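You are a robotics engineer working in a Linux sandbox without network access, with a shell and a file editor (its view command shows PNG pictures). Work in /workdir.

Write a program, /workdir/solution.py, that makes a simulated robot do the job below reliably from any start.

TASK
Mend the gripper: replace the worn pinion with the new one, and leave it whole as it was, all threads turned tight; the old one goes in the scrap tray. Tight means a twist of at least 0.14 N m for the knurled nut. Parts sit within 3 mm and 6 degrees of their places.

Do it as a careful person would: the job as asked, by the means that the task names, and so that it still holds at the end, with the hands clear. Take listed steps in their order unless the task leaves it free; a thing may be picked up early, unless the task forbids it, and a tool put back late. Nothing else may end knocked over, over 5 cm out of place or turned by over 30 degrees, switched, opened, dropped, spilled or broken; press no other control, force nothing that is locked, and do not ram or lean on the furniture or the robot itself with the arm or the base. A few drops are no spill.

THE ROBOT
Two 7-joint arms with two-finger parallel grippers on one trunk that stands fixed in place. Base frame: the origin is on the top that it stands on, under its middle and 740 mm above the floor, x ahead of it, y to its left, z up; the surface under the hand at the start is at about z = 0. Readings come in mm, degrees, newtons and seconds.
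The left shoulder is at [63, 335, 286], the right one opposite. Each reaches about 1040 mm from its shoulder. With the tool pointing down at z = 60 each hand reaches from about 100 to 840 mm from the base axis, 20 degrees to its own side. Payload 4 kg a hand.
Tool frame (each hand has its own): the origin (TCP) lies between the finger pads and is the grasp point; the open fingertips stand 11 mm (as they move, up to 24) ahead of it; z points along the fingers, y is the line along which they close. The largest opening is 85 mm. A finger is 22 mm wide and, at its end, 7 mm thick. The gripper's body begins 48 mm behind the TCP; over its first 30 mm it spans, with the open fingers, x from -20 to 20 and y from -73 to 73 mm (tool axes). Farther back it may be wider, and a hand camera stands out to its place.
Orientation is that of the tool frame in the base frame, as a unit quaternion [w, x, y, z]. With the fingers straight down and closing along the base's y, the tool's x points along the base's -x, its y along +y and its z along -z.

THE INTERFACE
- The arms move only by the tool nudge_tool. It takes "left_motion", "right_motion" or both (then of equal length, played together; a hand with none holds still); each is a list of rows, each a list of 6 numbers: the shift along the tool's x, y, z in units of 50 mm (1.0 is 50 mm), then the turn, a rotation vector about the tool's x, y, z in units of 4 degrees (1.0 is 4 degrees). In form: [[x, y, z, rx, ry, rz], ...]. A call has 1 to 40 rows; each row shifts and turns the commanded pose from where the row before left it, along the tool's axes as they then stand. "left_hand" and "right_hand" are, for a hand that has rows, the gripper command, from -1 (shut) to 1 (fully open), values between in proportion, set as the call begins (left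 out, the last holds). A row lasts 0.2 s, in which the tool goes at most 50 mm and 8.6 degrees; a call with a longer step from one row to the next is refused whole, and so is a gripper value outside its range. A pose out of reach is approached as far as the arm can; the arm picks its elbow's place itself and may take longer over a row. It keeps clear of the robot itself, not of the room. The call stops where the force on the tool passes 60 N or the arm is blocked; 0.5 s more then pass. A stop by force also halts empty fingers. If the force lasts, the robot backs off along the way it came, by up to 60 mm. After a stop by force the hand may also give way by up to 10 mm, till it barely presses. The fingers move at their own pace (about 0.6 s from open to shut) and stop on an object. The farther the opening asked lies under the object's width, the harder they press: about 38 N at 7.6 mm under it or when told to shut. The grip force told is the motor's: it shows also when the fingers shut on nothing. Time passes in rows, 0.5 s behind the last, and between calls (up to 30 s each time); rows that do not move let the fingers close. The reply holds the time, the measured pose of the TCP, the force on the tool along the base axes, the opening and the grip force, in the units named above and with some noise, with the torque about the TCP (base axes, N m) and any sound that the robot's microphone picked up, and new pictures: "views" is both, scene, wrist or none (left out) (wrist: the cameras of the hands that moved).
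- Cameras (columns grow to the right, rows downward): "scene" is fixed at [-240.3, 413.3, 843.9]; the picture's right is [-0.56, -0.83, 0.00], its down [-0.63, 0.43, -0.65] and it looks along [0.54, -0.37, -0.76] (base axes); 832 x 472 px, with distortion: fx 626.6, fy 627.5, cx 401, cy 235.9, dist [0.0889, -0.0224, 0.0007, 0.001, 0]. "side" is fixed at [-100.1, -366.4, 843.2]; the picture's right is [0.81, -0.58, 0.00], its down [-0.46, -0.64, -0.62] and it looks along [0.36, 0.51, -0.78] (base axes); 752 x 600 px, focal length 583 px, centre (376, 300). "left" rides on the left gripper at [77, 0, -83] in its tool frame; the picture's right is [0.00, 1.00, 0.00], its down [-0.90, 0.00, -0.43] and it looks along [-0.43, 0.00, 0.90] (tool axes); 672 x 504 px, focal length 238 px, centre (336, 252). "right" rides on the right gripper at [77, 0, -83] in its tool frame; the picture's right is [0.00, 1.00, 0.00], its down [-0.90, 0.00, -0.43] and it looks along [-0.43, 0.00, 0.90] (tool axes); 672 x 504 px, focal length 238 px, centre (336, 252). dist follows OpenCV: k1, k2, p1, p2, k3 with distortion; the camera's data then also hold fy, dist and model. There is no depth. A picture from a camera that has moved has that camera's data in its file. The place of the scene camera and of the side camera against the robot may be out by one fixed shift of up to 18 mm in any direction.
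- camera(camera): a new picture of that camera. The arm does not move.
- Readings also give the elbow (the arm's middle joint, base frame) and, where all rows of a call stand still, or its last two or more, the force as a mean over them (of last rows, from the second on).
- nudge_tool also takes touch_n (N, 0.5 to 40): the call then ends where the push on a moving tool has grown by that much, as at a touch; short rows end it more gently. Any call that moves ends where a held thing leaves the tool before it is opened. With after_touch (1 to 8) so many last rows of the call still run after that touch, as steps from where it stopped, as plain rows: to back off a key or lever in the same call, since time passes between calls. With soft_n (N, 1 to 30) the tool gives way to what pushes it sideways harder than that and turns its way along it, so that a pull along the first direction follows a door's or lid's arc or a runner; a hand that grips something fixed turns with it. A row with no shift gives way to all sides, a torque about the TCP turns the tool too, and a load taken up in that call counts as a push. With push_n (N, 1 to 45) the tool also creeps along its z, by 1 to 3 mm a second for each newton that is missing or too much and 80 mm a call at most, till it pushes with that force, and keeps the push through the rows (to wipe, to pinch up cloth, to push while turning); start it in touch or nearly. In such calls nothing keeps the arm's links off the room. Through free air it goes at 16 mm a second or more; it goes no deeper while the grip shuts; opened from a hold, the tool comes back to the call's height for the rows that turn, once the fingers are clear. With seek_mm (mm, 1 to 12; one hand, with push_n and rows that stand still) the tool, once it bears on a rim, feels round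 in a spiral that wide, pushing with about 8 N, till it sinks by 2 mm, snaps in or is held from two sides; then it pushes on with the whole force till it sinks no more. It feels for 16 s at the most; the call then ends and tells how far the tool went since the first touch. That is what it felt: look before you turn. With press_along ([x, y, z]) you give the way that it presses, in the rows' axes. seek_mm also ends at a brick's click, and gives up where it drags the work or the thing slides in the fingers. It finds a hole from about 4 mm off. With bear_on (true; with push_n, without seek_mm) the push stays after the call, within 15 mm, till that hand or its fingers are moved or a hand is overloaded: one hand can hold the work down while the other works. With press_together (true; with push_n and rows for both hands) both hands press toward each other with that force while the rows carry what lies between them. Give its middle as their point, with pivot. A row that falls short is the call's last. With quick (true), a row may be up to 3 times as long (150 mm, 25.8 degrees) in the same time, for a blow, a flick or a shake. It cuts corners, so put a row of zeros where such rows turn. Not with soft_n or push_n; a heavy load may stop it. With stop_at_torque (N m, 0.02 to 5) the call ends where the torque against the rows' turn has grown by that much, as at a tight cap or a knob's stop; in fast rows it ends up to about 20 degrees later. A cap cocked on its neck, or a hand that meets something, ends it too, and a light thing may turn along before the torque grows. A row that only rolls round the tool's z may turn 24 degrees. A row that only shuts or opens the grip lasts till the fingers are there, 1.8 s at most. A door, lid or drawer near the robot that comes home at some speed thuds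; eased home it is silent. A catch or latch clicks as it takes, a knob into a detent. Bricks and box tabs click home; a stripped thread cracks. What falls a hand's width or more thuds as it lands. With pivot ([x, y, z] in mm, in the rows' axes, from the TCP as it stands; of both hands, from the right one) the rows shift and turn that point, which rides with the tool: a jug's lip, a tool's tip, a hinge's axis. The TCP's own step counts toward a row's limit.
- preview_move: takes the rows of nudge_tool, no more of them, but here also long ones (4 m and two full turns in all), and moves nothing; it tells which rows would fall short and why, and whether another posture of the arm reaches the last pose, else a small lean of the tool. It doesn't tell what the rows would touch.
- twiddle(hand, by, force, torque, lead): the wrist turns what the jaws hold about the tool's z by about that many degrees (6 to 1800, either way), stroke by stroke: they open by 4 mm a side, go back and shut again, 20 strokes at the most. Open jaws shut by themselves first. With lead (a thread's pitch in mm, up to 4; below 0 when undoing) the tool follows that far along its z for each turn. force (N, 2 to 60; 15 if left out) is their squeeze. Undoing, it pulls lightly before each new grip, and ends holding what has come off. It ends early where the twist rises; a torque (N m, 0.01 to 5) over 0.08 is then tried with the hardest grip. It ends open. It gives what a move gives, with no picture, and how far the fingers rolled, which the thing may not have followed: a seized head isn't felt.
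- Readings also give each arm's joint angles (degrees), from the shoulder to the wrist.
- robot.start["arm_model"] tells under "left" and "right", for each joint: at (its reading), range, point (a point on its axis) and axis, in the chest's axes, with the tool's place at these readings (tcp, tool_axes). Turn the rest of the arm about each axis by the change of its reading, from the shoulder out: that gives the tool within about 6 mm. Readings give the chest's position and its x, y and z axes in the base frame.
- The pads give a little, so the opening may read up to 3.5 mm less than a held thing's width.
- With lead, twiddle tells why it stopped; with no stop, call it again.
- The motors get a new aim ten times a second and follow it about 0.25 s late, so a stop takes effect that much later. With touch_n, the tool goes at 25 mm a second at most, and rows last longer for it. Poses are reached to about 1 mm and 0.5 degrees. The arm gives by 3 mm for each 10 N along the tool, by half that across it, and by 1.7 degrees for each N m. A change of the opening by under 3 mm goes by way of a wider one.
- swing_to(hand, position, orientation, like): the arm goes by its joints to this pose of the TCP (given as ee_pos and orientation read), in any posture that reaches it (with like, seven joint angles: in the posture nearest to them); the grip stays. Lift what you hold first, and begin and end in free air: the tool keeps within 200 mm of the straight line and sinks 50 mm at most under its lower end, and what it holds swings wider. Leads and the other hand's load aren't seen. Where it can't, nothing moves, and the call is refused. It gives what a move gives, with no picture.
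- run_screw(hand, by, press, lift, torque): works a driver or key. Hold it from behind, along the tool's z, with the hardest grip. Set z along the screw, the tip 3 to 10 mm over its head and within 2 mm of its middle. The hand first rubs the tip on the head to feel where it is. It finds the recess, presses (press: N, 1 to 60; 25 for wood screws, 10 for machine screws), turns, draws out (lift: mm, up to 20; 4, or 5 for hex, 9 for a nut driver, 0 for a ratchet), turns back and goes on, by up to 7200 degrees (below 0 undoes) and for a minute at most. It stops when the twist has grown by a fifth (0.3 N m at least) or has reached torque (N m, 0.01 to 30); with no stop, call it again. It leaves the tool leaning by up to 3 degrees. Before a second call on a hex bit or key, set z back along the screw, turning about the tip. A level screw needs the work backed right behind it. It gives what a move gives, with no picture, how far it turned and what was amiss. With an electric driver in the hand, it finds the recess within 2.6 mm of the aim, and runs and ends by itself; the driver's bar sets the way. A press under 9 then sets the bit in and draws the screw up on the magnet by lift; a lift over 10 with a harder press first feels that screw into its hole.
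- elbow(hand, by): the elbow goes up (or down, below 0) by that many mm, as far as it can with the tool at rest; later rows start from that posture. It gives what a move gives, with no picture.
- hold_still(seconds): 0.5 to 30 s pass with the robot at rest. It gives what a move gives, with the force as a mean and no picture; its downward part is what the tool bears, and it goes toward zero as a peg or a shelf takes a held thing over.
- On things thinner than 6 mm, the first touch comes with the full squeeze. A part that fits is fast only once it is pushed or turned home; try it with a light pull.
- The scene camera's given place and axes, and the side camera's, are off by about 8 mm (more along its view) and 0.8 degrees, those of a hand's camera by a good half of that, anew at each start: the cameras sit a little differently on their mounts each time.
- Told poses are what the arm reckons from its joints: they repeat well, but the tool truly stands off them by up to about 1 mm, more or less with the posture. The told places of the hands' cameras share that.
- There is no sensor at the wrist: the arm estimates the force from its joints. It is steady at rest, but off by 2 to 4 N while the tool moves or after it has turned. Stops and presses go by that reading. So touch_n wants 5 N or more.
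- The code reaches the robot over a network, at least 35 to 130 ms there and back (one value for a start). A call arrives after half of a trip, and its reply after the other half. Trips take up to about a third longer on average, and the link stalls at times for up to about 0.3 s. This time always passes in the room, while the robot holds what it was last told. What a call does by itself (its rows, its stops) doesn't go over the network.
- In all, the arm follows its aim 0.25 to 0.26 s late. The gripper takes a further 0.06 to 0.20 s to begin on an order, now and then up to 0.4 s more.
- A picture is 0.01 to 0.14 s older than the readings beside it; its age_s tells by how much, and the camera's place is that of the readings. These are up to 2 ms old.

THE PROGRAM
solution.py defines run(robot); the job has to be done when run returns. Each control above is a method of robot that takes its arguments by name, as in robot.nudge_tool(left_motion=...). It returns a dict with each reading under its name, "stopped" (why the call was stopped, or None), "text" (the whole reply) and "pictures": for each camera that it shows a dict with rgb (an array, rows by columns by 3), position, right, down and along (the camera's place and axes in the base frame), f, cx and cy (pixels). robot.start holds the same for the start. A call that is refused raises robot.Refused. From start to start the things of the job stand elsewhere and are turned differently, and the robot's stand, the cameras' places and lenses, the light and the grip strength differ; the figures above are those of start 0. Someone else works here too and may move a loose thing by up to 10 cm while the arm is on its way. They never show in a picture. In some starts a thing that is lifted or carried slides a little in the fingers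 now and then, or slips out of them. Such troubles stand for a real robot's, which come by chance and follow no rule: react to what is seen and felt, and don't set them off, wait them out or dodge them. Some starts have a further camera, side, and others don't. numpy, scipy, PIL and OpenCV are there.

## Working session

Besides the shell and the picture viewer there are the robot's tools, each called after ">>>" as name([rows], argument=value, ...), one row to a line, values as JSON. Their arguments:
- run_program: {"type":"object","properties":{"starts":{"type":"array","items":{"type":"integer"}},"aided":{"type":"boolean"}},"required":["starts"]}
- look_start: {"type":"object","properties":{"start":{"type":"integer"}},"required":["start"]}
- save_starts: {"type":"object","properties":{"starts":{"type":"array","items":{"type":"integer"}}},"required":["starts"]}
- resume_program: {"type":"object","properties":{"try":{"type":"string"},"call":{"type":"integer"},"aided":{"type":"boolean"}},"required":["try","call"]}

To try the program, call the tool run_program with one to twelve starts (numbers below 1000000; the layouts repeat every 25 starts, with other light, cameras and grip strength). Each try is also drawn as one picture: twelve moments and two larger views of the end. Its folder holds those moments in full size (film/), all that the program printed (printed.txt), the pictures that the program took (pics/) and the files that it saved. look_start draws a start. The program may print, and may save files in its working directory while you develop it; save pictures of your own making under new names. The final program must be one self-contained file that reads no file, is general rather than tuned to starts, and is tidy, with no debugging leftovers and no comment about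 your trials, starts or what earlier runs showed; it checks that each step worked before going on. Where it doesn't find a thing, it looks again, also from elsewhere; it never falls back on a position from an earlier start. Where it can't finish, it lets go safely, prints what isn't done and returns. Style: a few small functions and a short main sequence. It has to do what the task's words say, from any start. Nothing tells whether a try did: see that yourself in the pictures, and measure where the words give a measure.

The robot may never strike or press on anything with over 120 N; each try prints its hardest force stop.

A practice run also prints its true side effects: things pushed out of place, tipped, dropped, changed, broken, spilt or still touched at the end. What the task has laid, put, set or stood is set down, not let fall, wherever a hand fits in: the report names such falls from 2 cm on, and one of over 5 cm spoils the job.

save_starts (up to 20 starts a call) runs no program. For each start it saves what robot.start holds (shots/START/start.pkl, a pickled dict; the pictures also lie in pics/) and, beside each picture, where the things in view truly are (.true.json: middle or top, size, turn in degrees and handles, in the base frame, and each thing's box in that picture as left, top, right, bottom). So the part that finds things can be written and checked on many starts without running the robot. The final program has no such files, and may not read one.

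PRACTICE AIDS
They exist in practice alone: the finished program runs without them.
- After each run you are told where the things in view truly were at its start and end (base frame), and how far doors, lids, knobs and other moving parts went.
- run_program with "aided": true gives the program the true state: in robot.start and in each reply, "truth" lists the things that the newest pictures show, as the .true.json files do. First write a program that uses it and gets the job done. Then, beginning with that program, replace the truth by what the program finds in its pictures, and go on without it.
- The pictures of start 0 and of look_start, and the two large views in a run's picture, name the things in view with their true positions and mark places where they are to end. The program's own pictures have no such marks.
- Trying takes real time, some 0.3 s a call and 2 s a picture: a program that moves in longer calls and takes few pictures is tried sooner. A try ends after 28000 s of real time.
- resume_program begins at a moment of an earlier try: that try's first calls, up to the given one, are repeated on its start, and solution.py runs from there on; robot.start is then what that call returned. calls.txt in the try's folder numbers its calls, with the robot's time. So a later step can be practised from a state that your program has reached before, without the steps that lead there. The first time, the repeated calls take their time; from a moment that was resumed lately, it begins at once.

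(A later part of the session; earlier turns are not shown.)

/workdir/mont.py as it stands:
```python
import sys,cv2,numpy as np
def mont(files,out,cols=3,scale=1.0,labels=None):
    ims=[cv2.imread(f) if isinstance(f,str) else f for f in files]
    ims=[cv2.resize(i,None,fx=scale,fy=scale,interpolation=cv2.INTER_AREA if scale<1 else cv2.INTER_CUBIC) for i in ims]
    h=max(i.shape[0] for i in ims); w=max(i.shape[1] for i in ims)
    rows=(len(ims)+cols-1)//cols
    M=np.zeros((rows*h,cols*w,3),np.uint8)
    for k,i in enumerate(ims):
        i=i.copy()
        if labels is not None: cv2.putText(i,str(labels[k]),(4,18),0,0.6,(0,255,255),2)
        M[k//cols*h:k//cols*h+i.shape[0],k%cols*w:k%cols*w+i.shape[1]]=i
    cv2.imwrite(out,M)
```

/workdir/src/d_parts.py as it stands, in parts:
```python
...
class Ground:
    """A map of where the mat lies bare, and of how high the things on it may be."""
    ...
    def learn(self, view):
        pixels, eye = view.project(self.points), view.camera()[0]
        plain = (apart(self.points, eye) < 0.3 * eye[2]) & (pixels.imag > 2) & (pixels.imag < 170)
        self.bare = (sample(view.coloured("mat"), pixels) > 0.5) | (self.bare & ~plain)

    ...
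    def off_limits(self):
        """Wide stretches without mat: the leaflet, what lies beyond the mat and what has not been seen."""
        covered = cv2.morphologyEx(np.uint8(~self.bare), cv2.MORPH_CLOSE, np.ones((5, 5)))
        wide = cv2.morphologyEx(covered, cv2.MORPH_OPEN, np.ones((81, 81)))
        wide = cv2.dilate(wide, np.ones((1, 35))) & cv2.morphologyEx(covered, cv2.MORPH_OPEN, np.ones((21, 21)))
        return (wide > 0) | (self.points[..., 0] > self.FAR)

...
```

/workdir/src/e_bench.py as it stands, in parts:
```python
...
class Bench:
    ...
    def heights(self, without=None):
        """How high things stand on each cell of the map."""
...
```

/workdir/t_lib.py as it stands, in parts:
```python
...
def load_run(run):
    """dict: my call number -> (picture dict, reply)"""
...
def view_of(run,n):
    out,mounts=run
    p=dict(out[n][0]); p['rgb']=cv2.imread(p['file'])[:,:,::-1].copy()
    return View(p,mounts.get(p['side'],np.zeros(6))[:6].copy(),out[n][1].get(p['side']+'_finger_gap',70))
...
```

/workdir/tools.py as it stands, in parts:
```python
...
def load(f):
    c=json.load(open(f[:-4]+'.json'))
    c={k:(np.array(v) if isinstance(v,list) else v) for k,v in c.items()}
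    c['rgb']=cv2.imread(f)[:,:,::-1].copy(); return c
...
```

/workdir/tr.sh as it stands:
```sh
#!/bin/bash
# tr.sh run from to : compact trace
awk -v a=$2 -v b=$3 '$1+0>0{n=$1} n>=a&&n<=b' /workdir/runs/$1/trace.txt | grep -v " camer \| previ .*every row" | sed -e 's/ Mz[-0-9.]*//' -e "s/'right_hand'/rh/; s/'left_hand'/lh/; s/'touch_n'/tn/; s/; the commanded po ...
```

```bash
cd /workdir && J=1 W=200 ./tr.sh 017_start6 225 356 | grep -v "seen_at\|in_hand" | sed -e 's/ F\[[^]]*\]//' | cut -c1-170
```

```text
225 previ r10  right hand would fall short: row 8,9,10 (row 8: the arm would meet the robot's body; short by 7.0 mm and 6.0 degrees; another posture of the arm rea
226 previ r11  right hand would fall short: row 8,9,10,11 (row 8: the arm would meet the robot's body; short by 21.0 mm and 10.0 degrees; another posture of the a
227 previ r8  right hand would fall short: row 5,6,7,8 (row 5: the arm would meet the robot's body; short by 0.0 mm and 8.0 degrees; another posture of the arm r
228 previ r11  right hand would fall short: row 8,9,10,11 (row 8: the arm would meet the robot's body; short by 5.0 mm and 5.0 degrees; another posture of the arm
229 previ r12  right hand would fall short: row 8,9,10,11,12 (row 8: the arm would meet the robot's body; short by 19.0 mm and 10.0 degrees; another posture of t
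231 r9 {rh: 0.65} t413.2 [156.3,-57.8,77.7] [14.9,-0.1,-0.2] g70.4/0.1 J[74,22,4,134,176,-24,-52]
   # locate new pinion [156.0, -58.0, 22.0] [156.15, -58.39, 21.1] 79.92 0.0 0.58 TRUE [156.0, -60.0, 11.0] yaw -161.0 tilt 0
234 r13 {rh: -0.29} t417.2 [155.9,-59.1,62.8] [-76.2,-0.1,0.2] g30.4/0.0 J[100,29,39,136,139,-27,-104]
235 r2  t418.2 [157.0,-58.2,61.5] [-76.2,0.3,-0.1] g30.4/0.0 J[99,29,38,136,139,-27,-102]
236 r7 {tn: 8} t420.2 [156.8,-58.6,35.5] [-76.2,0.3,-0.1] g30.4/0.1 J[93,32,30,137,132,-22,-96]
237 r1 {rh: -0.84} t421.4 [156.9,-58.5,35.7] [-76.2,0.3,-0.1] g16.0/35.7 J[93,32,30,137,132,-21,-96] <pinion rel[-0.6,-0.0,24.7] tilt0>
238 r5 {tn: 15} t423.0 [156.7,-58.6,55.6] [-76.2,0.3,-0.1] g16.0/35.8 J[97,30,36,136,137,-26,-101] <pinion rel[-1.5,-0.0,24.6] tilt0>
240 r10  t425.7 [225.4,48.6,97.2] [-100.9,0.0,-0.4] g16.0/36.2 J[99,38,49,111,142,-49,-130] <pinion rel[-0.7,-0.1,24.2] tilt0>
241 elbow r0 {'by': 33.25} t427.5 [225.6,48.7,97.2] [-100.9,0.0,-0.4] g16.0/36.5 J[81,31,21,110,163,-41,-151] <pinion rel[-0.6,0.7,24.2] tilt0>
242 r2  t428.5 [223.9,48.8,97.1] [-100.9,-0.1,0.1] g16.0/36.2 J[83,31,23,111,162,-42,-150] <pinion rel[-1.7,0.4,24.1] tilt0>
244 r20 {tn: 6.0} t433.6 [224.4,49.1,61.5] [-100.9,0.1,0.1] g16.0/36.3 J[88,37,30,113,150,-38,-139] STOP stopped in row 20 (right hand): the force on the tool changed by 
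   # slide_on new pinion [224.36, 48.63, 61.7, -100.9, 0.0, 0.0] -0.2
245 r1 {rh: -0.39} t435.1 [223.7,48.4,61.6] [-100.9,0.1,0.1] g25.6/0.0 J[88,37,30,113,150,-38,-139]
246 r4  t436.5 [224.2,48.3,106.5] [-100.9,0.1,0.1] g25.9/0.2 J[91,32,35,111,154,-45,-143]
249 r9 {rh: 0.65} t439.4 [283.5,-73.8,62.9] [-135.0,-0.1,0.2] g70.4/0.0 J[80,34,43,126,139,-35,-142]
250 elbow r0 {'by': 23.09} t441.2 [283.6,-74.2,63.0] [-135.0,-0.1,0.2] g70.4/0.1 J[62,29,18,126,162,-28,-165]
253 r9 {rh: 0.65} t444.4 [283.8,-73.9,62.8] [-15.2,-0.3,0.0] g70.4/0.0 J[52,29,4,126,176,-26,-60]
   # locate bearing [284.0, -74.0, 7.0] [283.21, -72.72, 6.06] -10.08 0.0 0.44 TRUE [284.0, -74.0, 4.0] yaw -100.0 tilt 0
256 r18 {rh: -0.15} t449.3 [283.3,-73.1,51.2] [-135.1,-0.2,0.3] g36.5/0.0 J[84,38,48,127,131,-37,-134]
257 elbow r0 {'by': 34.8} t451.3 [282.3,-72.4,51.2] [-135.0,-0.1,0.3] g36.5/0.0 J[62,31,16,126,161,-25,-165]
258 r2  t452.3 [284.2,-73.0,50.2] [-135.2,0.3,-0.0] g36.5/0.0 J[61,31,16,126,160,-25,-164]
259 r7 {tn: 8} t454.3 [283.6,-72.9,24.1] [-135.2,0.1,0.0] g36.5/0.1 J[65,36,21,127,146,-22,-150]
260 r1 {rh: -0.69} t456.0 [283.6,-72.9,24.7] [-135.2,0.3,-0.0] g20.8/42.9 J[65,36,22,127,146,-22,-150] <ball bearing rel[-0.6,1.1,20.7] tilt0>
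261 r5 {tn: 15} t457.6 [283.5,-72.8,44.5] [-135.2,0.3,-0.0] g20.8/43.0 J[70,34,28,127,145,-27,-149] <ball bearing rel[-0.6,-0.2,20.5] tilt0>
263 r13  t461.0 [225.2,48.8,87.5] [-101.2,0.3,0.1] g20.8/42.7 J[92,35,36,112,150,-43,-139] <ball bearing rel[-0.8,0.9,20.5] tilt0>
264 r2  t462.0 [224.4,49.3,86.0] [-100.6,-0.2,-0.1] g20.8/43.1 J[91,35,36,111,150,-43,-138] <ball bearing rel[-1.1,0.9,21.0] tilt0>
266 r9 {tn: 6.0} t464.8 [224.2,49.3,72.8] [-100.6,-0.1,-0.1] g20.8/43.1 J[91,37,35,112,148,-41,-137] STOP stopped in row 9 (right hand): the force on the tool changed by 
   # slide_on bearing [224.44, 49.06, 72.7, -100.9, 0.0, 0.0] 0.1
267 r1 {rh: -0.28} t465.8 [224.2,49.4,72.8] [-100.6,-0.1,-0.1] g30.7/0.0 J[91,37,35,112,148,-41,-137]
268 r4  t467.2 [224.6,49.0,118.0] [-100.6,-0.1,-0.2] g30.7/0.0 J[94,32,40,110,153,-48,-141]
271 r5 {rh: 0.65} t469.4 [224.2,49.2,115.1] [-119.7,-0.2,-0.3] g70.1/0.1 J[99,35,48,110,146,-50,-153]
272 elbow r0 {'by': 27.1} t471.2 [224.3,49.2,114.8] [-119.6,-0.1,-0.3] g70.1/0.2 J[82,29,22,109,164,-44,-171]
275 r9 {rh: 0.65} t474.4 [224.1,49.4,114.8] [0.2,-0.1,-0.1] g70.1/0.2 J[70,28,5,109,176,-43,-63]
   # blob [224.41, 48.92, 55.5] 0.6700000166893005
277 previ r15  right hand would fall short: row 11,12,13,14,15 (row 11: the arm would meet the robot's body; short by 0.0 mm and 8.0 degrees; another posture of 
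278 previ r16  right hand would fall short: row 11,12,13,14,15,16 (row 11: the arm would meet the robot's body; short by 1.0 mm and 3.0 degrees; another posture
279 previ r16  right hand would fall short: row 12,13,14,15,16 (row 12: the arm would meet the robot's body; short by 19.0 mm and 15.0 degrees; another posture o
280 previ r15  right hand would fall short: row 11,12,13,14,15 (row 11: the arm would meet the robot's body; short by 0.0 mm and 8.0 degrees; another posture of 
281 previ r15  right hand would fall short: row 11,12,13,14,15 (row 11: the arm would meet the robot's body; short by 1.0 mm and 3.0 degrees; another posture of 
282 previ r16  right hand would fall short: row 12,13,14,15,16 (row 12: the arm would meet the robot's body; short by 21.0 mm and 15.0 degrees; another posture o
283 previ r12  right hand would fall short: row 12 (row 12: the arm would meet the robot's body; short by 7.0 mm and 16.0 degrees; another posture of the arm reaches
284 previ r12  right hand would fall short: row 12 (row 12: the arm would meet the robot's body; short by 19.0 mm and 14.0 degrees; another posture of the arm reache
285 previ r13  right hand would fall short: row 12,13 (row 12: the arm would meet the robot's body; short by 12.0 mm and 5.0 degrees; another posture of the arm rea
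287 r23 {rh: 0.65} t481.7 [213.6,-26.5,126.4] [-164.7,-0.2,0.1] g70.1/0.1 J[116,42,81,123,131,-61,-173]
288 elbow r0 {'by': 88.7} t482.7 [213.7,-26.5,126.5] [-164.7,-0.2,0.1] g70.1/0.1 J[115,40,79,123,132,-59,-175]
   # tumbled bearing [223.93, 49.87, 54.73] [0.01, -0.01, 1.0] 0.49
   # locate bearing [224.41, 48.92, 55.0] [223.93, 49.87, 54.73] 19.84 0.85 0.49 TRUE [224.0, 49.0, 52.0] yaw -65.0 tilt 0
291 r10 {rh: 0.65} t495.9 [307.5,214.2,72.1] [-120.0,-0.2,-0.1] g70.1/0.1 J[91,62,58,71,129,-73,-154]
292 elbow r0 {'by': 68.68} t497.7 [307.8,213.7,73.0] [-120.0,-0.1,-0.2] g70.1/0.0 J[79,54,29,71,154,-62,-168]
295 r9 {rh: 0.65} t500.9 [307.6,213.7,72.6] [0.2,-0.1,-0.1] g70.1/0.1 J[68,52,4,70,176,-59,-63]
   # blob [295.5, 244.0, 3.0] 0.15000000596046448
   # locate bridge [308.0, 214.0, 18.0] [308.0, 214.0, 18.0] 5.0 0.0 None TRUE [318.0, 277.0, 9.0] yaw -96.0 tilt 0
   # guess bridge [318.29, 278.08, 12.6] 38.94
298 r17 {rh: 0.65} t506.1 [317.9,278.2,72.6] [-119.8,-0.1,-0.2] g70.1/0.1 J[82,65,45,51,139,-77,-168]
299 elbow r0 {'by': 33.55} t507.6 [318.0,278.1,73.1] [-119.7,-0.1,-0.2] g70.1/0.0 J[77,62,28,50,154,-72,-174]
302 r9 {rh: 0.65} t510.8 [317.9,278.1,72.3] [0.3,-0.1,-0.1] g70.1/0.1 J[68,61,4,50,176,-70,-65]
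   # locate bridge [318.29, 278.08, 18.0] [317.43, 277.84, 18.02] -5.61 0.0 0.64 TRUE [318.0, 277.0, 9.0] yaw -96.0 tilt 0
305 r20 {rh: 0.04} t516.4 [316.2,278.8,56.8] [-130.5,-0.3,0.0] g44.0/0.1 J[85,68,54,52,130,-79,-175]
306 elbow r0 {'by': 51.69} t517.3 [316.3,278.8,57.1] [-130.5,-0.3,0.0] g44.0/0.0 J[85,68,54,52,130,-79,-175]
307 r2  t518.4 [317.9,277.3,57.3] [-130.5,0.2,-0.1] g44.0/0.0 J[85,68,54,53,130,-78,-174]
308 r7 {tn: 8} t520.3 [317.9,277.3,31.3] [-130.5,0.3,-0.0] g44.0/0.0 J[85,70,53,54,129,-75,-174]
309 r1 {rh: -0.51} t522.0 [317.7,277.5,31.6] [-130.5,0.3,-0.0] g29.6/42.9 J[85,70,54,54,129,-75,-174] <bearing bridge rel[-0.3,0.6,22.6] tilt0>
310 r5 {tn: 15} t523.6 [317.8,277.4,51.4] [-130.5,0.3,-0.0] g29.6/43.1 J[86,69,54,53,129,-77,-174] <bearing bridge rel[-1.0,1.1,22.4] tilt0>
312 r14  t526.6 [241.3,90.2,121.2] [-106.3,0.3,0.1] g20.8/0.2 J[102,42,57,102,139,-59,-136] STOP stopped in row 11 (right hand): the held thing left the tool
   # MISHAP bridge it slipped out of the fingers
313 r1 {rh: -0.28} t527.6 [240.8,90.5,120.9] [-106.3,0.3,0.1] g30.7/0.0 J[102,42,57,102,139,-59,-136]
314 r4  t529.0 [240.6,90.5,166.6] [-106.3,0.3,0.1] g30.7/0.0 J[104,39,61,98,143,-65,-139]
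316 r4 {rh: 0.65} t530.8 [241.0,90.5,103.7] [-120.2,-0.3,-0.0] g69.6/0.1 J[103,46,59,102,135,-60,-146]
317 elbow r0 {'by': 60.85} t532.6 [241.2,91.3,104.1] [-120.1,-0.1,-0.1] g69.6/0.0 J[87,36,31,101,156,-49,-165]
320 r11 {rh: 0.65} t536.0 [241.6,90.8,103.8] [0.1,0.3,0.0] g69.6/0.1 J[72,34,9,101,173,-46,-60]
   # blob [268.87, 60.35, 90.5] -0.009999999776482582
   # locate bridge [241.37, 90.35, 42.0] [241.37, 90.35, 42.0] 18.74 0.0 None TRUE [282.0, 186.0, 9.0] yaw -83.0 tilt 0
   # guess bridge [281.63, 186.26, 12.6] 62.41
323 r17 {rh: 0.65} t541.3 [281.6,186.5,72.3] [-120.4,-0.2,-0.1] g69.6/0.0 J[91,55,48,80,137,-64,-157]
324 elbow r0 {'by': 46.29} t542.9 [281.7,186.9,73.0] [-120.3,-0.0,-0.2] g69.6/0.0 J[80,49,26,80,157,-56,-170]
326 previ r7  right hand would fall short: row 3,4,5,6,7 (row 3: joint 7 at its end (1 is at the shoulder); short by 0.0 mm and 10.0 degrees; another posture of
327 previ r9  right hand would fall short: row 5,6,7,8,9 (row 5: joint 7 at its end (1 is at the shoulder); short by 3.0 mm and 14.0 degrees; another posture of
328 previ r14  right hand would fall short: row 8,9,10,11,12,13,14 (row 8: the arm would meet the robot's body; short by 9.0 mm and 4.0 degrees; another postur
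330 r9 {rh: 0.65} t546.4 [280.9,186.9,72.6] [-0.2,-0.1,-0.2] g70.1/0.0 J[69,48,4,79,176,-54,-64]
   # locate bridge [281.63, 186.26, 18.0] [281.47, 187.4, 17.37] 6.56 0.0 0.62 TRUE [282.0, 186.0, 9.0] yaw -83.0 tilt 0
333 r18 {rh: 0.04} t551.5 [281.4,187.7,56.7] [-118.6,-0.2,-0.1] g43.5/0.0 J[91,56,47,81,137,-62,-155]
334 elbow r0 {'by': 45.98} t553.4 [281.5,187.8,57.4] [-118.6,-0.1,-0.1] g44.0/0.2 J[76,49,16,80,165,-53,-174]
335 r2  t554.4 [281.4,187.6,57.0] [-118.6,-0.2,-0.1] g44.0/0.1 J[76,50,16,80,164,-53,-174]
336 r7 {tn: 8} t556.4 [281.4,187.2,30.7] [-118.6,-0.2,-0.1] g43.5/0.0 J[82,54,28,81,152,-53,-165]
337 r1 {rh: -0.51} t558.1 [281.6,187.4,31.2] [-118.6,-0.1,-0.1] g29.6/43.1 J[82,53,28,81,152,-53,-165] <bearing bridge rel[-1.0,1.0,22.2] tilt0>
338 r5 {tn: 15} t559.7 [280.7,187.4,51.5] [-118.5,-0.1,-0.1] g29.6/43.4 J[87,54,38,81,144,-58,-160] <bearing bridge rel[-1.0,1.0,22.5] tilt0>
340 r11  t562.6 [224.4,48.3,104.3] [-100.9,-0.1,0.1] g29.6/43.2 J[96,34,43,111,149,-47,-137] <bearing bridge rel[-0.2,0.6,22.3] tilt0>
341 r2  t563.7 [225.2,49.4,104.2] [-100.9,0.0,0.2] g29.6/43.2 J[96,35,43,111,148,-47,-137] <bearing bridge rel[-0.4,-0.2,22.2] tilt0>
343 r12 {tn: 6.0} t567.3 [224.6,49.7,82.9] [-100.9,-0.1,0.1] g29.6/43.2 J[94,36,40,112,147,-44,-136] STOP stopped in row 12 (right hand): the force on the tool changed by
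   # slide_on bridge [224.42, 48.98, 83.2, -100.9, 0.0, 0.0] -0.3
344 r1 {rh: -0.07} t568.3 [224.6,49.7,82.9] [-100.9,-0.1,0.1] g40.0/0.1 J[94,36,40,112,147,-44,-136]
345 r4  t569.7 [225.1,48.7,127.8] [-100.9,-0.1,0.1] g40.0/0.1 J[97,32,44,109,152,-50,-139]
348 r6 {rh: 0.65} t572.3 [310.0,118.6,84.8] [-119.7,0.0,0.0] g70.1/0.0 J[87,48,44,91,142,-57,-150]
349 elbow r0 {'by': 36.02} t574.2 [310.2,118.7,85.3] [-119.7,0.0,0.0] g70.1/0.0 J[68,41,12,90,170,-49,-172]
351 previ r7  right hand would fall short: row 4,5,6,7 (row 4: joint 7 at its end (1 is at the shoulder); short by 0.0 mm and 11.0 degrees; another posture of th
352 previ r10  right hand would fall short: row 6,7,8,9,10 (row 6: the arm would meet the robot's body; short by 2.0 mm and 4.0 degrees; another posture of the a
353 previ r12  right hand would fall short: row 8,9,10,11,12 (row 8: the arm would meet the robot's body; short by 22.0 mm and 13.0 degrees; another posture of t
355 r9 {rh: 0.65} t577.8 [310.2,118.5,85.2] [0.1,0.2,0.1] g70.1/0.2 J[63,41,4,90,176,-49,-58]
   # locate first nut [310.0, 118.0, 30.0] [310.12, 118.89, 28.86] 123.7 0.0 0.66 TRUE [310.0, 118.0, 15.0] yaw -141.0 tilt 0
```

```bash
cd /workdir && J=1 W=200 ./tr.sh 017_start6 30 80 | grep -v "seen_at\|in_hand" | sed -e 's/ F\[[^]]*\]//' | cut -c1-170; J=1 W=220 ./tr.sh 017_start9 356 382 | cut -c1-200
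```

```text
30 r9 {rh: 1.0} t44.8 [193.0,89.0,175.3] [-173.8,0.1,0.0] g85.1/0.0 J[64,26,-12,99,6,55,-72]
   # lid [224.67, 44.97, 77.56] 23.43 0.54
33 r9 {rh: 1.0} t47.7 [227.4,47.3,134.7] [136.5,-0.2,0.2] g85.1/0.0 J[66,26,0,108,0,46,-109]
   # lid [221.23, 45.8, 77.14] 23.74 0.51
36 r7 {rh: 1.0} t50.2 [187.6,50.1,135.0] [176.1,0.0,0.2] g85.1/0.0 J[64,26,-10,109,6,46,-82]
   # lid [224.39, 44.76, 77.15] 23.54 0.5
   # calibration [-5.64, -2.14, 6.85, 0.33, 0.52, -0.09, 224.41, 48.92, 24.1] 0.25 1.77
   # guess new pinion [60.59, 238.67, 15.4] 0.0
39 r11 {rh: 0.65} t53.9 [120.3,191.5,91.9] [-105.0,0.1,0.2] g70.4/0.0 J[67,46,-28,86,25,54,-28]
41 previ r4  right hand would fall short: row 1,2,3,4 (row 1: the arm would meet the robot's body; short by 4.0 mm and 1.0 degrees; another posture of the arm r
42 previ r13  right hand would fall short: row 10,11,12,13 (row 10: the arm would meet the robot's body; short by 4.0 mm and 1.0 degrees; another posture of the 
44 r29 {rh: 0.65} t60.9 [0.6,191.5,90.9] [-75.0,-0.1,-0.1] g70.4/0.0 J[76,47,-35,86,30,56,-15]
45 elbow r0 {'by': 25.63} t62.4 [0.8,191.4,91.0] [-75.0,-0.1,-0.1] g70.1/0.0 J[86,44,-17,87,15,52,-3]
   # locate new pinion [60.59, 238.67, 22.0] [56.01, 242.29, 22.03] -51.94 0.0 0.61 TRUE [57.0, 242.0, 11.0] yaw 130.0 tilt 0
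48 r11 {rh: -0.25} t65.6 [189.8,33.9,120.5] [-109.7,0.2,-0.0] g32.0/0.1 J[62,26,-11,114,7,41,-7]
49 r2  t66.6 [190.7,33.3,121.2] [-109.7,-0.3,-0.1] g32.0/0.0 J[62,26,-11,113,7,42,-6]
50 r6  t68.8 [190.9,33.8,121.0] [140.3,0.1,0.1] g32.3/0.0 J[116,43,72,115,-48,60,-61]
51 r7 {tn: 8} t70.8 [190.7,33.2,95.9] [140.3,0.2,0.2] g32.0/0.1 J[113,43,66,116,-49,55,-60]
52 r1 {rh: -0.69} t72.5 [190.8,33.4,95.9] [140.3,0.2,0.3] g22.1/42.4 J[113,43,66,116,-49,55,-60] <knurled nut rel[-0.3,-0.7,22.9] tilt0>
53 r1 {rh: -0.69} t73.3 [190.8,33.4,95.9] [140.3,0.2,0.3] g22.1/43.2 J[113,43,66,116,-49,55,-60] <knurled nut rel[-0.3,-0.7,22.9] tilt0>
54 r11  t76.8 [190.2,33.4,96.7] [0.8,0.0,-0.1] g21.6/42.9 J[27,52,-72,114,58,62,54] <knurled nut rel[-0.8,-0.4,22.7] tilt0>
55 r1 {rh: -0.29} t78.8 [190.3,33.3,96.7] [1.0,0.0,0.0] g30.1/0.0 J[27,52,-72,114,58,62,55]
56 r12  t82.6 [191.3,33.7,96.2] [140.1,0.1,0.1] g30.1/0.1 J[110,39,60,116,-45,51,-65]
57 r1 {rh: -0.69} t84.1 [191.0,33.5,96.3] [140.1,0.1,-0.0] g21.1/43.2 J[110,39,60,116,-45,51,-65] <knurled nut rel[0.3,0.4,22.3] tilt0>
58 r11  t87.7 [190.0,33.2,97.1] [0.7,0.2,0.1] g21.1/43.1 J[27,52,-71,114,58,61,56] <knurled nut rel[-1.1,-0.3,23.1] tilt0>
59 r1 {rh: -0.29} t89.1 [190.1,33.3,97.1] [0.9,0.2,0.1] g29.6/0.1 J[27,51,-71,114,58,61,56]
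60 r12  t92.8 [191.0,33.8,97.0] [140.1,0.0,0.1] g29.6/0.0 J[112,42,64,116,-48,54,-62]
61 r1 {rh: -0.69} t94.3 [190.8,33.5,97.0] [140.1,-0.0,0.3] g21.6/43.1 J[112,42,64,116,-48,54,-62] <knurled nut rel[0.5,0.2,23.0] tilt0>
62 r11  t97.8 [190.1,33.4,97.8] [0.6,-0.1,-0.1] g21.6/42.1 J[27,51,-71,114,58,62,55] <knurled nut rel[-0.9,-0.4,22.8] tilt0>
63 r1 {rh: -0.29} t99.9 [190.2,33.3,97.8] [0.9,-0.1,-0.1] g30.1/0.0 J[27,51,-71,114,57,62,56]
64 r12  t103.7 [190.9,33.8,97.9] [140.3,-0.1,0.1] g30.1/0.1 J[111,40,62,116,-46,52,-64]
65 r1 {rh: -0.69} t105.2 [190.6,33.7,98.1] [140.3,-0.1,0.1] g21.6/43.3 J[111,40,62,116,-46,52,-64] <knurled nut rel[0.8,0.2,23.1] tilt0>
66 r11  t108.7 [190.5,33.3,98.8] [0.5,0.1,-0.1] g21.6/43.0 J[26,53,-73,113,58,63,54] <knurled nut rel[-0.5,-0.3,23.8] tilt0>
67 r1 {rh: -0.29} t110.5 [190.6,33.5,98.8] [0.6,0.2,0.0] g30.1/0.0 J[26,53,-73,113,58,63,54]
68 r12  t114.3 [191.3,34.0,98.2] [140.0,0.2,0.2] g30.1/0.1 J[112,41,62,116,-46,53,-64]
69 r1 {rh: -0.69} t115.8 [190.9,33.6,98.3] [140.0,0.1,0.3] g21.1/43.0 J[112,40,62,116,-46,53,-64] <knurled nut rel[0.4,0.3,23.3] tilt0>
70 r11  t119.3 [190.4,33.4,99.1] [0.5,-0.1,-0.2] g21.1/43.3 J[27,50,-70,113,56,61,56] <knurled nut rel[-0.6,-0.3,23.1] tilt0>
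71 r1 {rh: -0.29} t121.5 [190.5,33.4,99.1] [0.6,0.0,-0.1] g29.6/0.0 J[27,50,-70,113,56,61,56]
72 r12  t125.3 [190.8,33.6,99.0] [139.9,0.1,0.2] g29.6/0.1 J[113,42,65,116,-48,55,-62]
73 r1 {rh: -0.69} t126.8 [190.9,33.6,99.1] [139.9,0.1,0.3] g22.1/43.7 J[113,42,65,116,-48,55,-62] <knurled nut rel[0.4,0.3,23.1] tilt0>
74 r11  t130.3 [190.2,33.2,99.8] [0.5,-0.1,-0.0] g21.6/42.9 J[28,50,-69,113,56,60,57] <knurled nut rel[-0.8,-0.2,22.8] tilt0>
75 r1 {rh: -0.29} t131.8 [190.3,33.2,99.8] [0.6,-0.1,-0.0] g30.1/0.1 J[27,49,-69,114,56,60,57]
76 r12  t135.5 [190.9,33.7,99.8] [140.0,0.1,0.2] g30.1/0.0 J[110,39,60,116,-44,52,-66]
77 r1 {rh: -0.69} t137.0 [190.6,33.5,99.9] [140.0,0.1,0.3] g21.6/43.3 J[110,39,60,116,-44,52,-66] <knurled nut rel[0.6,-0.0,22.9] tilt0>
78 r11  t140.5 [190.5,33.3,100.7] [0.5,0.1,-0.1] g21.6/42.5 J[26,53,-74,113,58,64,54] <knurled nut rel[-0.5,-0.3,23.7] tilt0>
79 r1 {rh: -0.29} t142.0 [190.6,33.4,100.7] [0.5,0.1,0.0] g30.1/0.1 J[26,53,-74,113,58,64,54]
80 r12  t145.7 [190.9,33.4,100.3] [140.1,-0.1,0.1] g30.1/0.1 J[113,42,65,116,-48,55,-62]
358 r9 {rh: 0.65} t679.6 [347.4,54.4,84.6] [120.0,0.1,-0.1] F[-0.1,-1.1,-1.6] g69.9/0.0 J[70,40,26,98,-22,48,-94]
   # blob [348.27, 49.08, 13.0] 0.7900000214576721
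361 r31 {rh: 0.65} t687.2 [347.7,48.9,68.2] [-14.8,0.1,0.1] F[1.5,-2.7,0.1] g69.9/0.0 J[30,45,-36,98,34,48,84]
   # tumbled second nut [360.81, 42.8, 12.55] [0.89, -0.41, 0.18] 0.36
   # locate second nut [348.27, 54.08, 30.0] [360.81, 42.8, 12.55] -65.65 79.37 0.36 TRUE [348.0, 49.0, 10.0] yaw -153.0 tilt 78
364 r28 {rh: -0.15} t710.9 [350.3,48.2,59.5] [155.8,-9.7,-0.3] F[0.4,-1.0,0.8] g36.1/0.0 J[51,42,8,97,-20,47,-55]
365 r2  t711.9 [350.7,47.5,58.8] [155.4,-9.6,0.1] F[-2.5,-1.3,0.6] g36.1/0.0 J[52,42,8,96,-20,47,-56]
366 r7 {tn: 8} t713.5 [350.9,50.0,51.7] [155.3,-8.0,-0.7] F[2.3,0.3,0.5] g36.1/0.0 J[53,42,9,98,-20,44,-56] STOP stopped in row 5 (right hand): the force on the tool changed by as much as was asked; t
   # MISHAP second nut the fingers met something on their way down
367 r1 {rh: 0.08} t714.6 [351.0,49.7,51.6] [155.3,-8.1,-0.6] F[1.0,-0.8,-0.5] g46.0/0.0 J[53,42,9,98,-20,44,-56]
368 r4  t716.0 [349.8,50.1,96.5] [155.3,-8.1,-0.7] F[1.6,0.6,-1.5] g46.0/0.1 J[54,38,10,96,-18,50,-58]
370 r13 {rh: 0.65} t719.7 [360.0,45.5,69.8] [-135.2,1.1,1.3] F[0.0,0.2,0.4] g69.9/0.0 J[50,39,-3,99,5,41,-12]
373 r17 {rh: 0.65} t724.2 [360.4,45.3,68.0] [-15.4,-1.5,0.3] F[0.1,-1.8,1.1] g69.9/0.1 J[30,45,-36,98,36,48,83]
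   # blob [348.31, 47.8, 15.5] 0.75
376 r31 {rh: 0.65} t732.0 [348.7,50.0,70.8] [119.7,1.0,-1.2] F[0.8,0.8,1.7] g69.9/0.0 J[70,40,26,100,-22,44,-94]
   # tumbled second nut [360.72, 42.55, 12.51] [0.89, -0.41, 0.18] 0.36
   # locate second nut [360.81, 42.8, 12.88] [360.72, 42.55, 12.51] -101.36 79.51 0.36 TRUE [348.0, 49.0, 10.0] yaw -153.0 tilt 78
379 r8 {rh: -0.15} t749.0 [351.3,48.9,59.4] [155.3,-8.6,-0.5] F[-0.9,-0.3,0.5] g36.1/0.1 J[52,42,9,97,-20,46,-56]
380 r2  t750.0 [351.3,47.1,59.8] [155.8,-9.5,-0.2] F[-0.9,1.4,0.4] g36.1/0.2 J[51,42,8,97,-20,47,-55]
381 r7 {tn: 8} t751.5 [351.3,47.7,52.7] [155.7,-8.9,-0.3] F[-0.6,0.5,0.7] g36.1/0.0 J[52,42,8,97,-20,45,-56] STOP stopped in row 5 (right hand): the force on the tool changed by as much as was asked; 
   # MISHAP second nut the fingers met something on their way down
382 r1 {rh: 0.08} t752.6 [351.1,47.3,53.0] [155.8,-9.1,-0.2] F[-2.1,2.4,2.2] g46.0/0.1 J[52,42,8,97,-20,46,-55]
```

```bash
cd /workdir && J=1 W=200 ./tr.sh 017_start6 186 224 | grep -v "seen_at\|in_hand" | sed -e 's/ F\[[^]]*\]//' | cut -c1-150; cat > t_ground.py <<'EOF'
from t_lib import *
run=load_run(sys.argv[1]); last=int(sys.argv[2])
g=Ground()
for n in run[0]:
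    if n<=last and not (13<n<37): g.learn(view_of(run,n))
h=g.heights()
im=np.dstack([np.clip(h,0,255),g.bare*120,g.off_limits()*120]).astype(np.uint8)[::-1,::-1].copy()
im=cv2.resize(im,None,fx=2,fy=2,interpolation=cv2.INTER_NEAREST)
for x in range(0,601,100):
    r=int((620-x)); cv2.line(im,(0,r),(1240,r),(90,90,90),1); cv2.putText(im,str(x),(2,r),0,0.5,(255,255,255),1)
for y in range(-500,601,100):
    c=int((680-y)); cv2.line(im,(c,0),(c,780),(90,90,90),1); cv2.putText(im,str(y),(c,775),0,0.5,(255,255,255),1)
cv2.imwrite('v/g.png',im)
EOF
python t_ground.py 017_start9 362; ls runs/017_start9/film
```

```text
186 r6 {tn: 8} t357.6 [225.0,49.1,61.5] [-101.1,0.3,-0.0] g24.8/0.0 J[54,36,-18,112,19,35,-5]
187 r1 {rh: -0.84} t358.6 [225.0,49.2,61.7] [-101.1,0.3,-0.0] g15.7/30.8 J[54,36,-18,112,19,35,-5] <worn pinion rel[-1.3,0.2,24.7] tilt0>
188 r9 {tn: 15} t360.9 [224.4,48.9,98.1] [-101.1,0.3,-0.0] g15.7/30.9 J[52,32,-20,110,16,41,-3] <worn pinion rel[-0.9,0.8,25.1] tilt0>
190 r12  t364.1 [214.6,-153.6,58.1] [-134.9,-6.8,0.2] g15.7/30.7 J[40,26,-11,138,10,24,-15] <worn pinion rel[-0.7,-0.2,24.3] tilt7>
191 r2  t365.1 [215.4,-152.5,58.8] [-135.3,-6.8,-0.4] g15.7/31.0 J[39,26,-11,137,10,24,-14] <worn pinion rel[-0.6,0.3,24.0] tilt7>
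192 r12 {tn: 5} t368.1 [214.8,-152.8,40.1] [-135.3,-6.8,-0.4] g15.2/28.9 J[40,29,-9,138,11,20,-15] STOP stopped in row 12 (right hand): the force on t
   # set_down worn pinion [212.61, -156.0, 4.0] -0.93
193 r1 {rh: -0.39} t369.1 [214.7,-152.8,40.0] [-135.4,-6.8,-0.4] g25.9/0.1 J[40,29,-9,138,11,20,-15]
194 r4  t370.4 [215.6,-152.8,85.7] [-135.3,-7.1,-0.3] g25.9/0.0 J[37,21,-14,135,8,31,-12]
   # in_tray [np.float32(0.0), np.float32(0.8404541)]
197 r17 {rh: 0.65} t375.0 [-2.6,196.0,93.7] [-75.0,0.2,-0.1] g69.6/0.2 J[81,46,-27,86,23,54,-10]
199 previ r4  right hand would fall short: row 1,2,3,4 (row 1: the arm would meet the other arm; short by 12.0 mm and 3.0 degrees; another posture of 
200 previ r13  right hand would fall short: row 1,2,3,4,5,6,7,8 (row 1: the arm would meet the other arm; short by 11.0 mm and 2.0 degrees; another po
202 r31 {rh: 0.65} t382.4 [117.3,195.7,94.1] [-105.1,0.1,-0.1] g69.6/0.0 J[72,44,-20,86,17,53,-22]
   # locate new pinion [56.01, 242.29, 22.0] [56.27, 242.42, 22.49] 10.53 0.0 0.6 TRUE [57.0, 242.0, 11.0] yaw 130.0 tilt 0
204 previ r13  right hand would fall short: row 1,2,3,4,5,6,7,8,9,10,11,12,13 (row 1: the arm would meet the other arm; short by 5.0 mm and 9.0 degree
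205 previ r19  right hand would fall short: row 11,12,13,14,15,16,17,18,19 (row 11: the arm would meet the robot's body; short by 20.0 mm and 14.0 deg
206 previ r20  right hand would fall short: row 17,18,19,20 (row 17: the arm would meet the robot's body; short by 15.0 mm and 7.0 degrees; no clear p
208 r11 {rh: -0.29} t386.2 [58.6,233.8,65.5] [-84.8,40.3,-0.0] g29.6/0.0 J[96,41,12,123,26,-27,-22]
209 r2  t387.2 [57.0,233.6,62.0] [-85.1,40.0,-0.5] g29.6/0.0 J[95,42,11,123,26,-26,-22]
210 r7 {tn: 8} t389.2 [57.2,233.1,36.2] [-85.2,40.1,-0.5] g29.6/0.1 J[96,46,12,123,24,-31,-21]
211 r1 {rh: -0.84} t390.2 [57.3,233.0,36.3] [-85.1,40.0,-0.4] g15.7/31.5 J[96,46,12,123,24,-31,-21] <pinion rel[-9.4,0.6,25.2] tilt1>
212 r5 {tn: 15} t391.8 [57.6,233.6,56.5] [-85.2,40.0,-0.6] g15.7/31.3 J[95,42,11,123,25,-27,-21] <pinion rel[-9.2,0.4,25.6] tilt1>
214 r15  t395.9 [164.7,-60.8,54.0] [-15.1,40.2,-0.0] g15.7/30.8 J[46,43,13,122,133,-57,-7] <pinion rel[-8.6,-0.8,25.4] tilt1>
215 r2  t396.9 [165.4,-61.4,54.0] [-15.1,39.8,-0.2] g15.7/31.2 J[46,43,14,122,133,-57,-8] <pinion rel[-8.8,-1.0,25.2] tilt1>
216 r12 {tn: 5} t399.8 [165.8,-61.1,36.0] [-15.3,39.8,-0.3] g15.7/31.9 J[45,46,13,122,131,-55,-6] STOP stopped in row 12 (right hand): the force on th
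   # set_down new pinion [156.0, -58.0, 0.0] -0.3
217 r1 {rh: -0.39} t401.0 [165.7,-61.1,36.0] [-15.2,39.7,-0.3] g25.6/0.1 J[45,46,13,122,131,-55,-6]
218 r4  t402.4 [165.4,-61.3,81.5] [-15.2,39.7,-0.3] g25.6/0.1 J[47,39,14,122,136,-60,-11]
221 r19 {rh: 0.65} t407.4 [156.5,-59.0,77.4] [-105.1,-0.4,0.3] g70.4/0.0 J[113,32,58,135,133,-37,-124]
222 elbow r0 {'by': 34.7} t409.4 [156.5,-58.7,77.6] [-105.1,-0.2,0.3] g70.4/0.0 J[88,23,23,134,160,-26,-154]
224 previ r7  right hand would fall short: row 5,6,7 (row 5: the arm would meet the robot's body; short by 0.0 mm and 8.0 degrees; another posture of 
00_0s.png
01_40s.png
02_67s.png
03_105s.png
04_154s.png
05_223s.png
06_281s.png
07_400s.png
08_563s.png
09_747s.png
10_828s.png
11_927s.png
```

View /workdir/runs/017_start9/film.png

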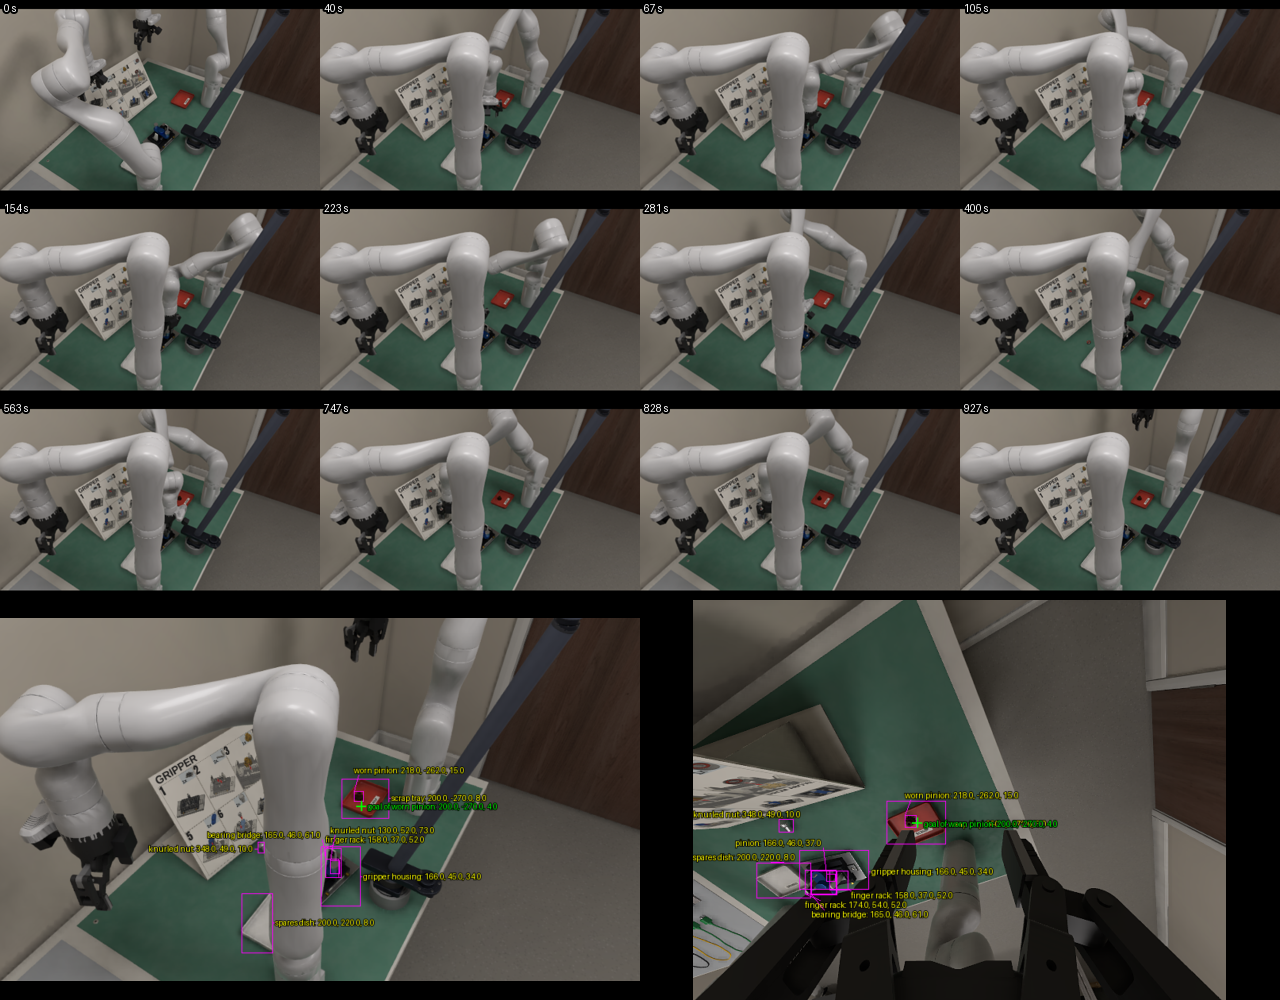

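View /workdir/v/g.png

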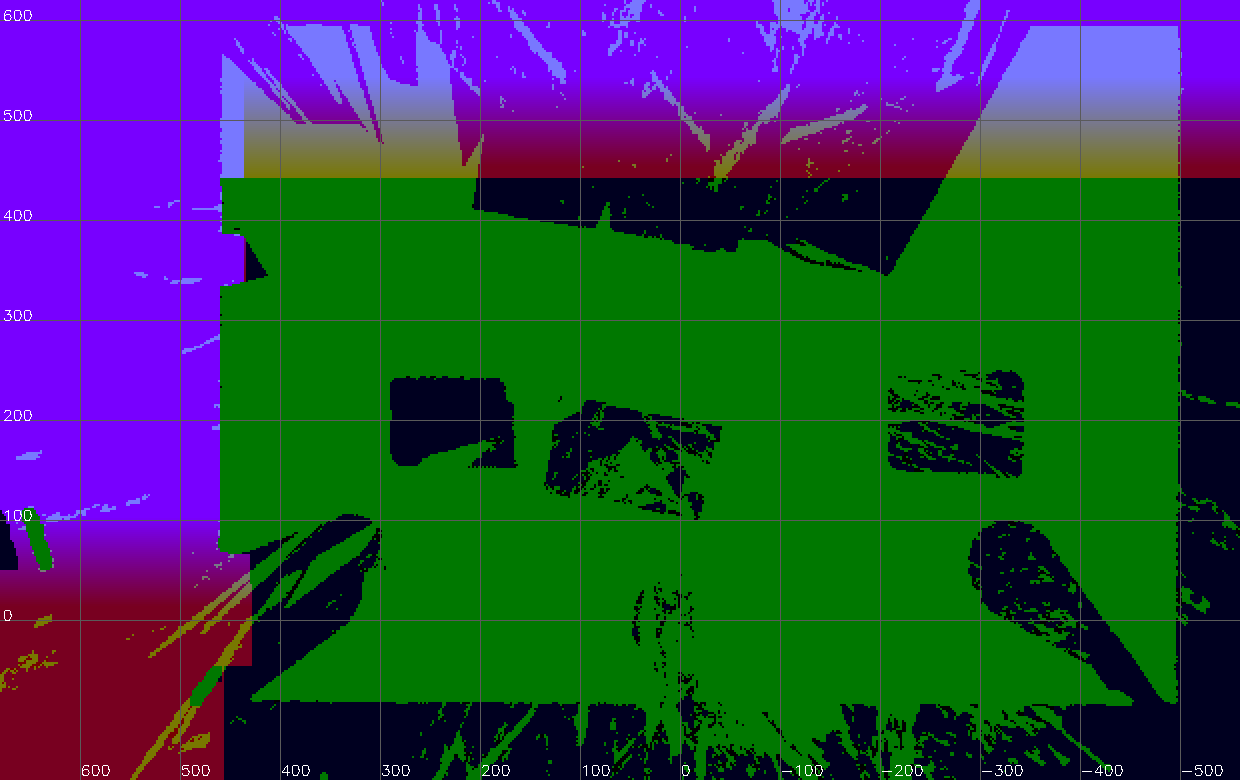

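```bash
cd /workdir && cat > moves.py <<'EOF'
"""moves.py RUN: when did things move while not in the hand"""
import pickle,sys,glob,numpy as np
log=pickle.load(open(glob.glob(f'runs/{sys.argv[1]}*')[0]+'/log.pkl','rb'))
seen={}
for n,name,k,r,p in log:
    if not p: continue
    for t in r.get('truth',[]):
        if 'centre' in t and t['name'] in ('pinion','worn pinion','ball bearing','bearing bridge','knurled nut','finger rack','leaflet','gripper housing'):
            L=seen.setdefault(t['name'],[])
            c=np.array(t['centre'])
            m=[e for e in L if np.linalg.norm(e[0]-c)<2.5]
            if m: m[-1][2]=n
            else: L.append([c,n,n,t['tilt']])
for k,L in seen.items():
    print(k,' | '.join(f"{c.astype(int).tolist()} t{t} {a}-{b}" for c,a,b,t in L))
EOF
python moves.py 017_start9; J=1 W=200 ./tr.sh 017_start9 228 262 | sed -e 's/ F\[[^]]*\]//' | cut -c1-150
```

```text
gripper housing [166, 46, 34] t0 7-437
finger rack [158, 37, 52] t0 7-437 | [174, 54, 52] t0 7-437
pinion [98, 229, 11] t0 7-198 | [166, 46, 73] t1 214-214 | [166, 46, 37] t0 218-437
bearing bridge [166, 46, 61] t0 7-437 | [274, -95, 9] t0 163-276 | [166, 46, 82] t0 286-286
knurled nut [130, 52, 73] t0 7-437 | [202, 39, 73] t0 7-96 | [270, 24, 15] t0 96-296 | [283, 88, 15] t0 150-218 | [348, 49, 10] t78 221-437 | [129, 52, 89] t0 305-305
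worn pinion [166, 46, 37] t0 7-178 | [218, -262, 15] t0 191-437
leaflet [468, -15, 133] t0 7-377 | [471, -16, 133] t0 386-422 | [474, -17, 133] t0 431-437
ball bearing [166, 45, 52] t0 163-286 | [296, 152, 4] t0 175-224 | [256, 119, 4] t0 238-256 | [166, 46, 66] t0 266-266
228 r2  t417.2 [295.9,152.3,50.5] [-120.1,0.1,-0.1] g36.1/0.1 J[57,48,-12,86,12,48,-13]
229 r7 {tn: 8} t419.3 [296.0,152.5,24.2] [-120.1,-0.0,-0.2] g36.1/0.1 J[57,50,-12,86,13,45,-14]
230 r1 {rh: -0.69} t421.0 [296.2,152.4,24.0] [-120.1,-0.0,-0.2] g20.9/32.9 J[57,50,-12,86,13,45,-14] <ball bearing rel[-0.4,0.1,20.0] tilt0>
231 r6 {tn: 15} t422.8 [296.0,152.0,44.5] [-120.1,-0.0,-0.2] g20.9/32.5 J[57,48,-12,86,12,47,-13] <ball bearing rel[0.0,0.1,19.5] tilt0>
233 r12  t425.7 [165.5,45.5,113.6] [-135.9,0.4,0.2] g12.9/0.0 J[67,27,-10,113,7,40,-38] STOP stopped in row 11 (right hand): the held thing left the t
   # MISHAP bearing it slipped out of the fingers
234 r1 {rh: -0.39} t427.0 [166.3,46.1,113.4] [-135.9,0.4,0.2] g25.8/0.0 J[67,27,-10,113,7,40,-37]
235 r4  t428.4 [166.6,45.8,158.1] [-136.0,0.5,0.1] g25.8/0.1 J[66,22,-11,110,6,48,-36]
237 r5 {rh: 0.65} t430.5 [166.2,46.3,103.5] [-105.0,-0.1,-0.1] g69.9/0.0 J[61,29,-18,113,13,40,-12]
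240 r14 {rh: 0.65} t434.5 [166.2,46.2,114.4] [15.1,-0.0,0.2] g69.9/0.0 J[38,38,-53,112,39,50,83]
   # blob [172.82, 75.26, 53.0] 0.6000000238418579
243 r33 {rh: 0.65} t442.7 [174.0,76.5,108.2] [135.2,-0.0,-0.1] g69.9/0.0 J[84,30,14,108,-10,43,-109]
   # tumbled bearing [171.92, 87.34, 60.21] [0.11, 0.89, 0.44] 0.21
   # locate bearing [165.32, 45.26, 40.6] [165.32, 45.26, 40.6] -10.95 0.0 None TRUE [256.0, 119.0, 4.0] yaw -89.0 tilt 0
   # guess bearing [139.57, -69.02, 4.9] 72.53
246 r19 {rh: 0.65} t457.2 [140.2,-68.0,62.1] [-105.0,0.0,0.2] g69.9/0.2 J[60,26,-16,136,21,20,-20]
249 r9 {rh: 0.65} t460.1 [140.3,-67.3,62.2] [134.9,-0.1,-0.2] g69.9/0.1 J[85,24,16,138,-20,20,-97]
   # blob [152.07, -39.02, 8.0] 0.11999999731779099
   # locate bearing [139.57, -69.02, 7.0] [139.57, -69.02, 7.0] -11.46 0.0 None TRUE [256.0, 119.0, 4.0] yaw -89.0 tilt 0
   # guess bearing [257.85, 118.38, 4.9] 74.92
252 r23 {rh: 0.65} t466.4 [258.4,119.7,67.0] [-120.0,-0.3,-0.0] g69.9/0.1 J[60,42,-9,95,8,44,-13]
255 r11 {rh: 0.65} t469.8 [258.5,120.1,62.5] [0.1,0.2,0.1] g69.9/0.0 J[41,49,-41,95,39,52,82]
   # locate bearing [257.85, 118.38, 7.0] [256.33, 118.8, 6.67] 26.1 0.0 0.41 TRUE [256.0, 119.0, 4.0] yaw -89.0 tilt 0
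258 r26 {rh: -0.15} t476.4 [257.4,119.9,50.8] [-179.8,-0.2,0.1] g36.1/0.0 J[70,42,6,96,-6,42,-61]
259 r2  t477.4 [255.9,118.9,50.3] [179.7,0.2,-0.2] g36.1/0.0 J[70,42,6,97,-6,41,-62]
260 r7 {tn: 8} t479.4 [256.2,118.8,23.9] [179.7,0.2,-0.1] g36.1/0.0 J[70,45,6,98,-6,38,-61]
261 r1 {rh: -0.69} t481.1 [256.2,118.8,24.0] [179.7,0.2,-0.1] g22.0/32.5 J[70,45,6,98,-6,37,-61] <ball bearing rel[-0.3,-0.2,20.0] tilt0>
262 r5 {tn: 15} t482.8 [256.0,119.3,44.3] [179.7,0.2,-0.1] g22.0/32.5 J[70,43,6,97,-6,40,-62] <ball bearing rel[-0.1,-0.7,20.3] tilt0>
```

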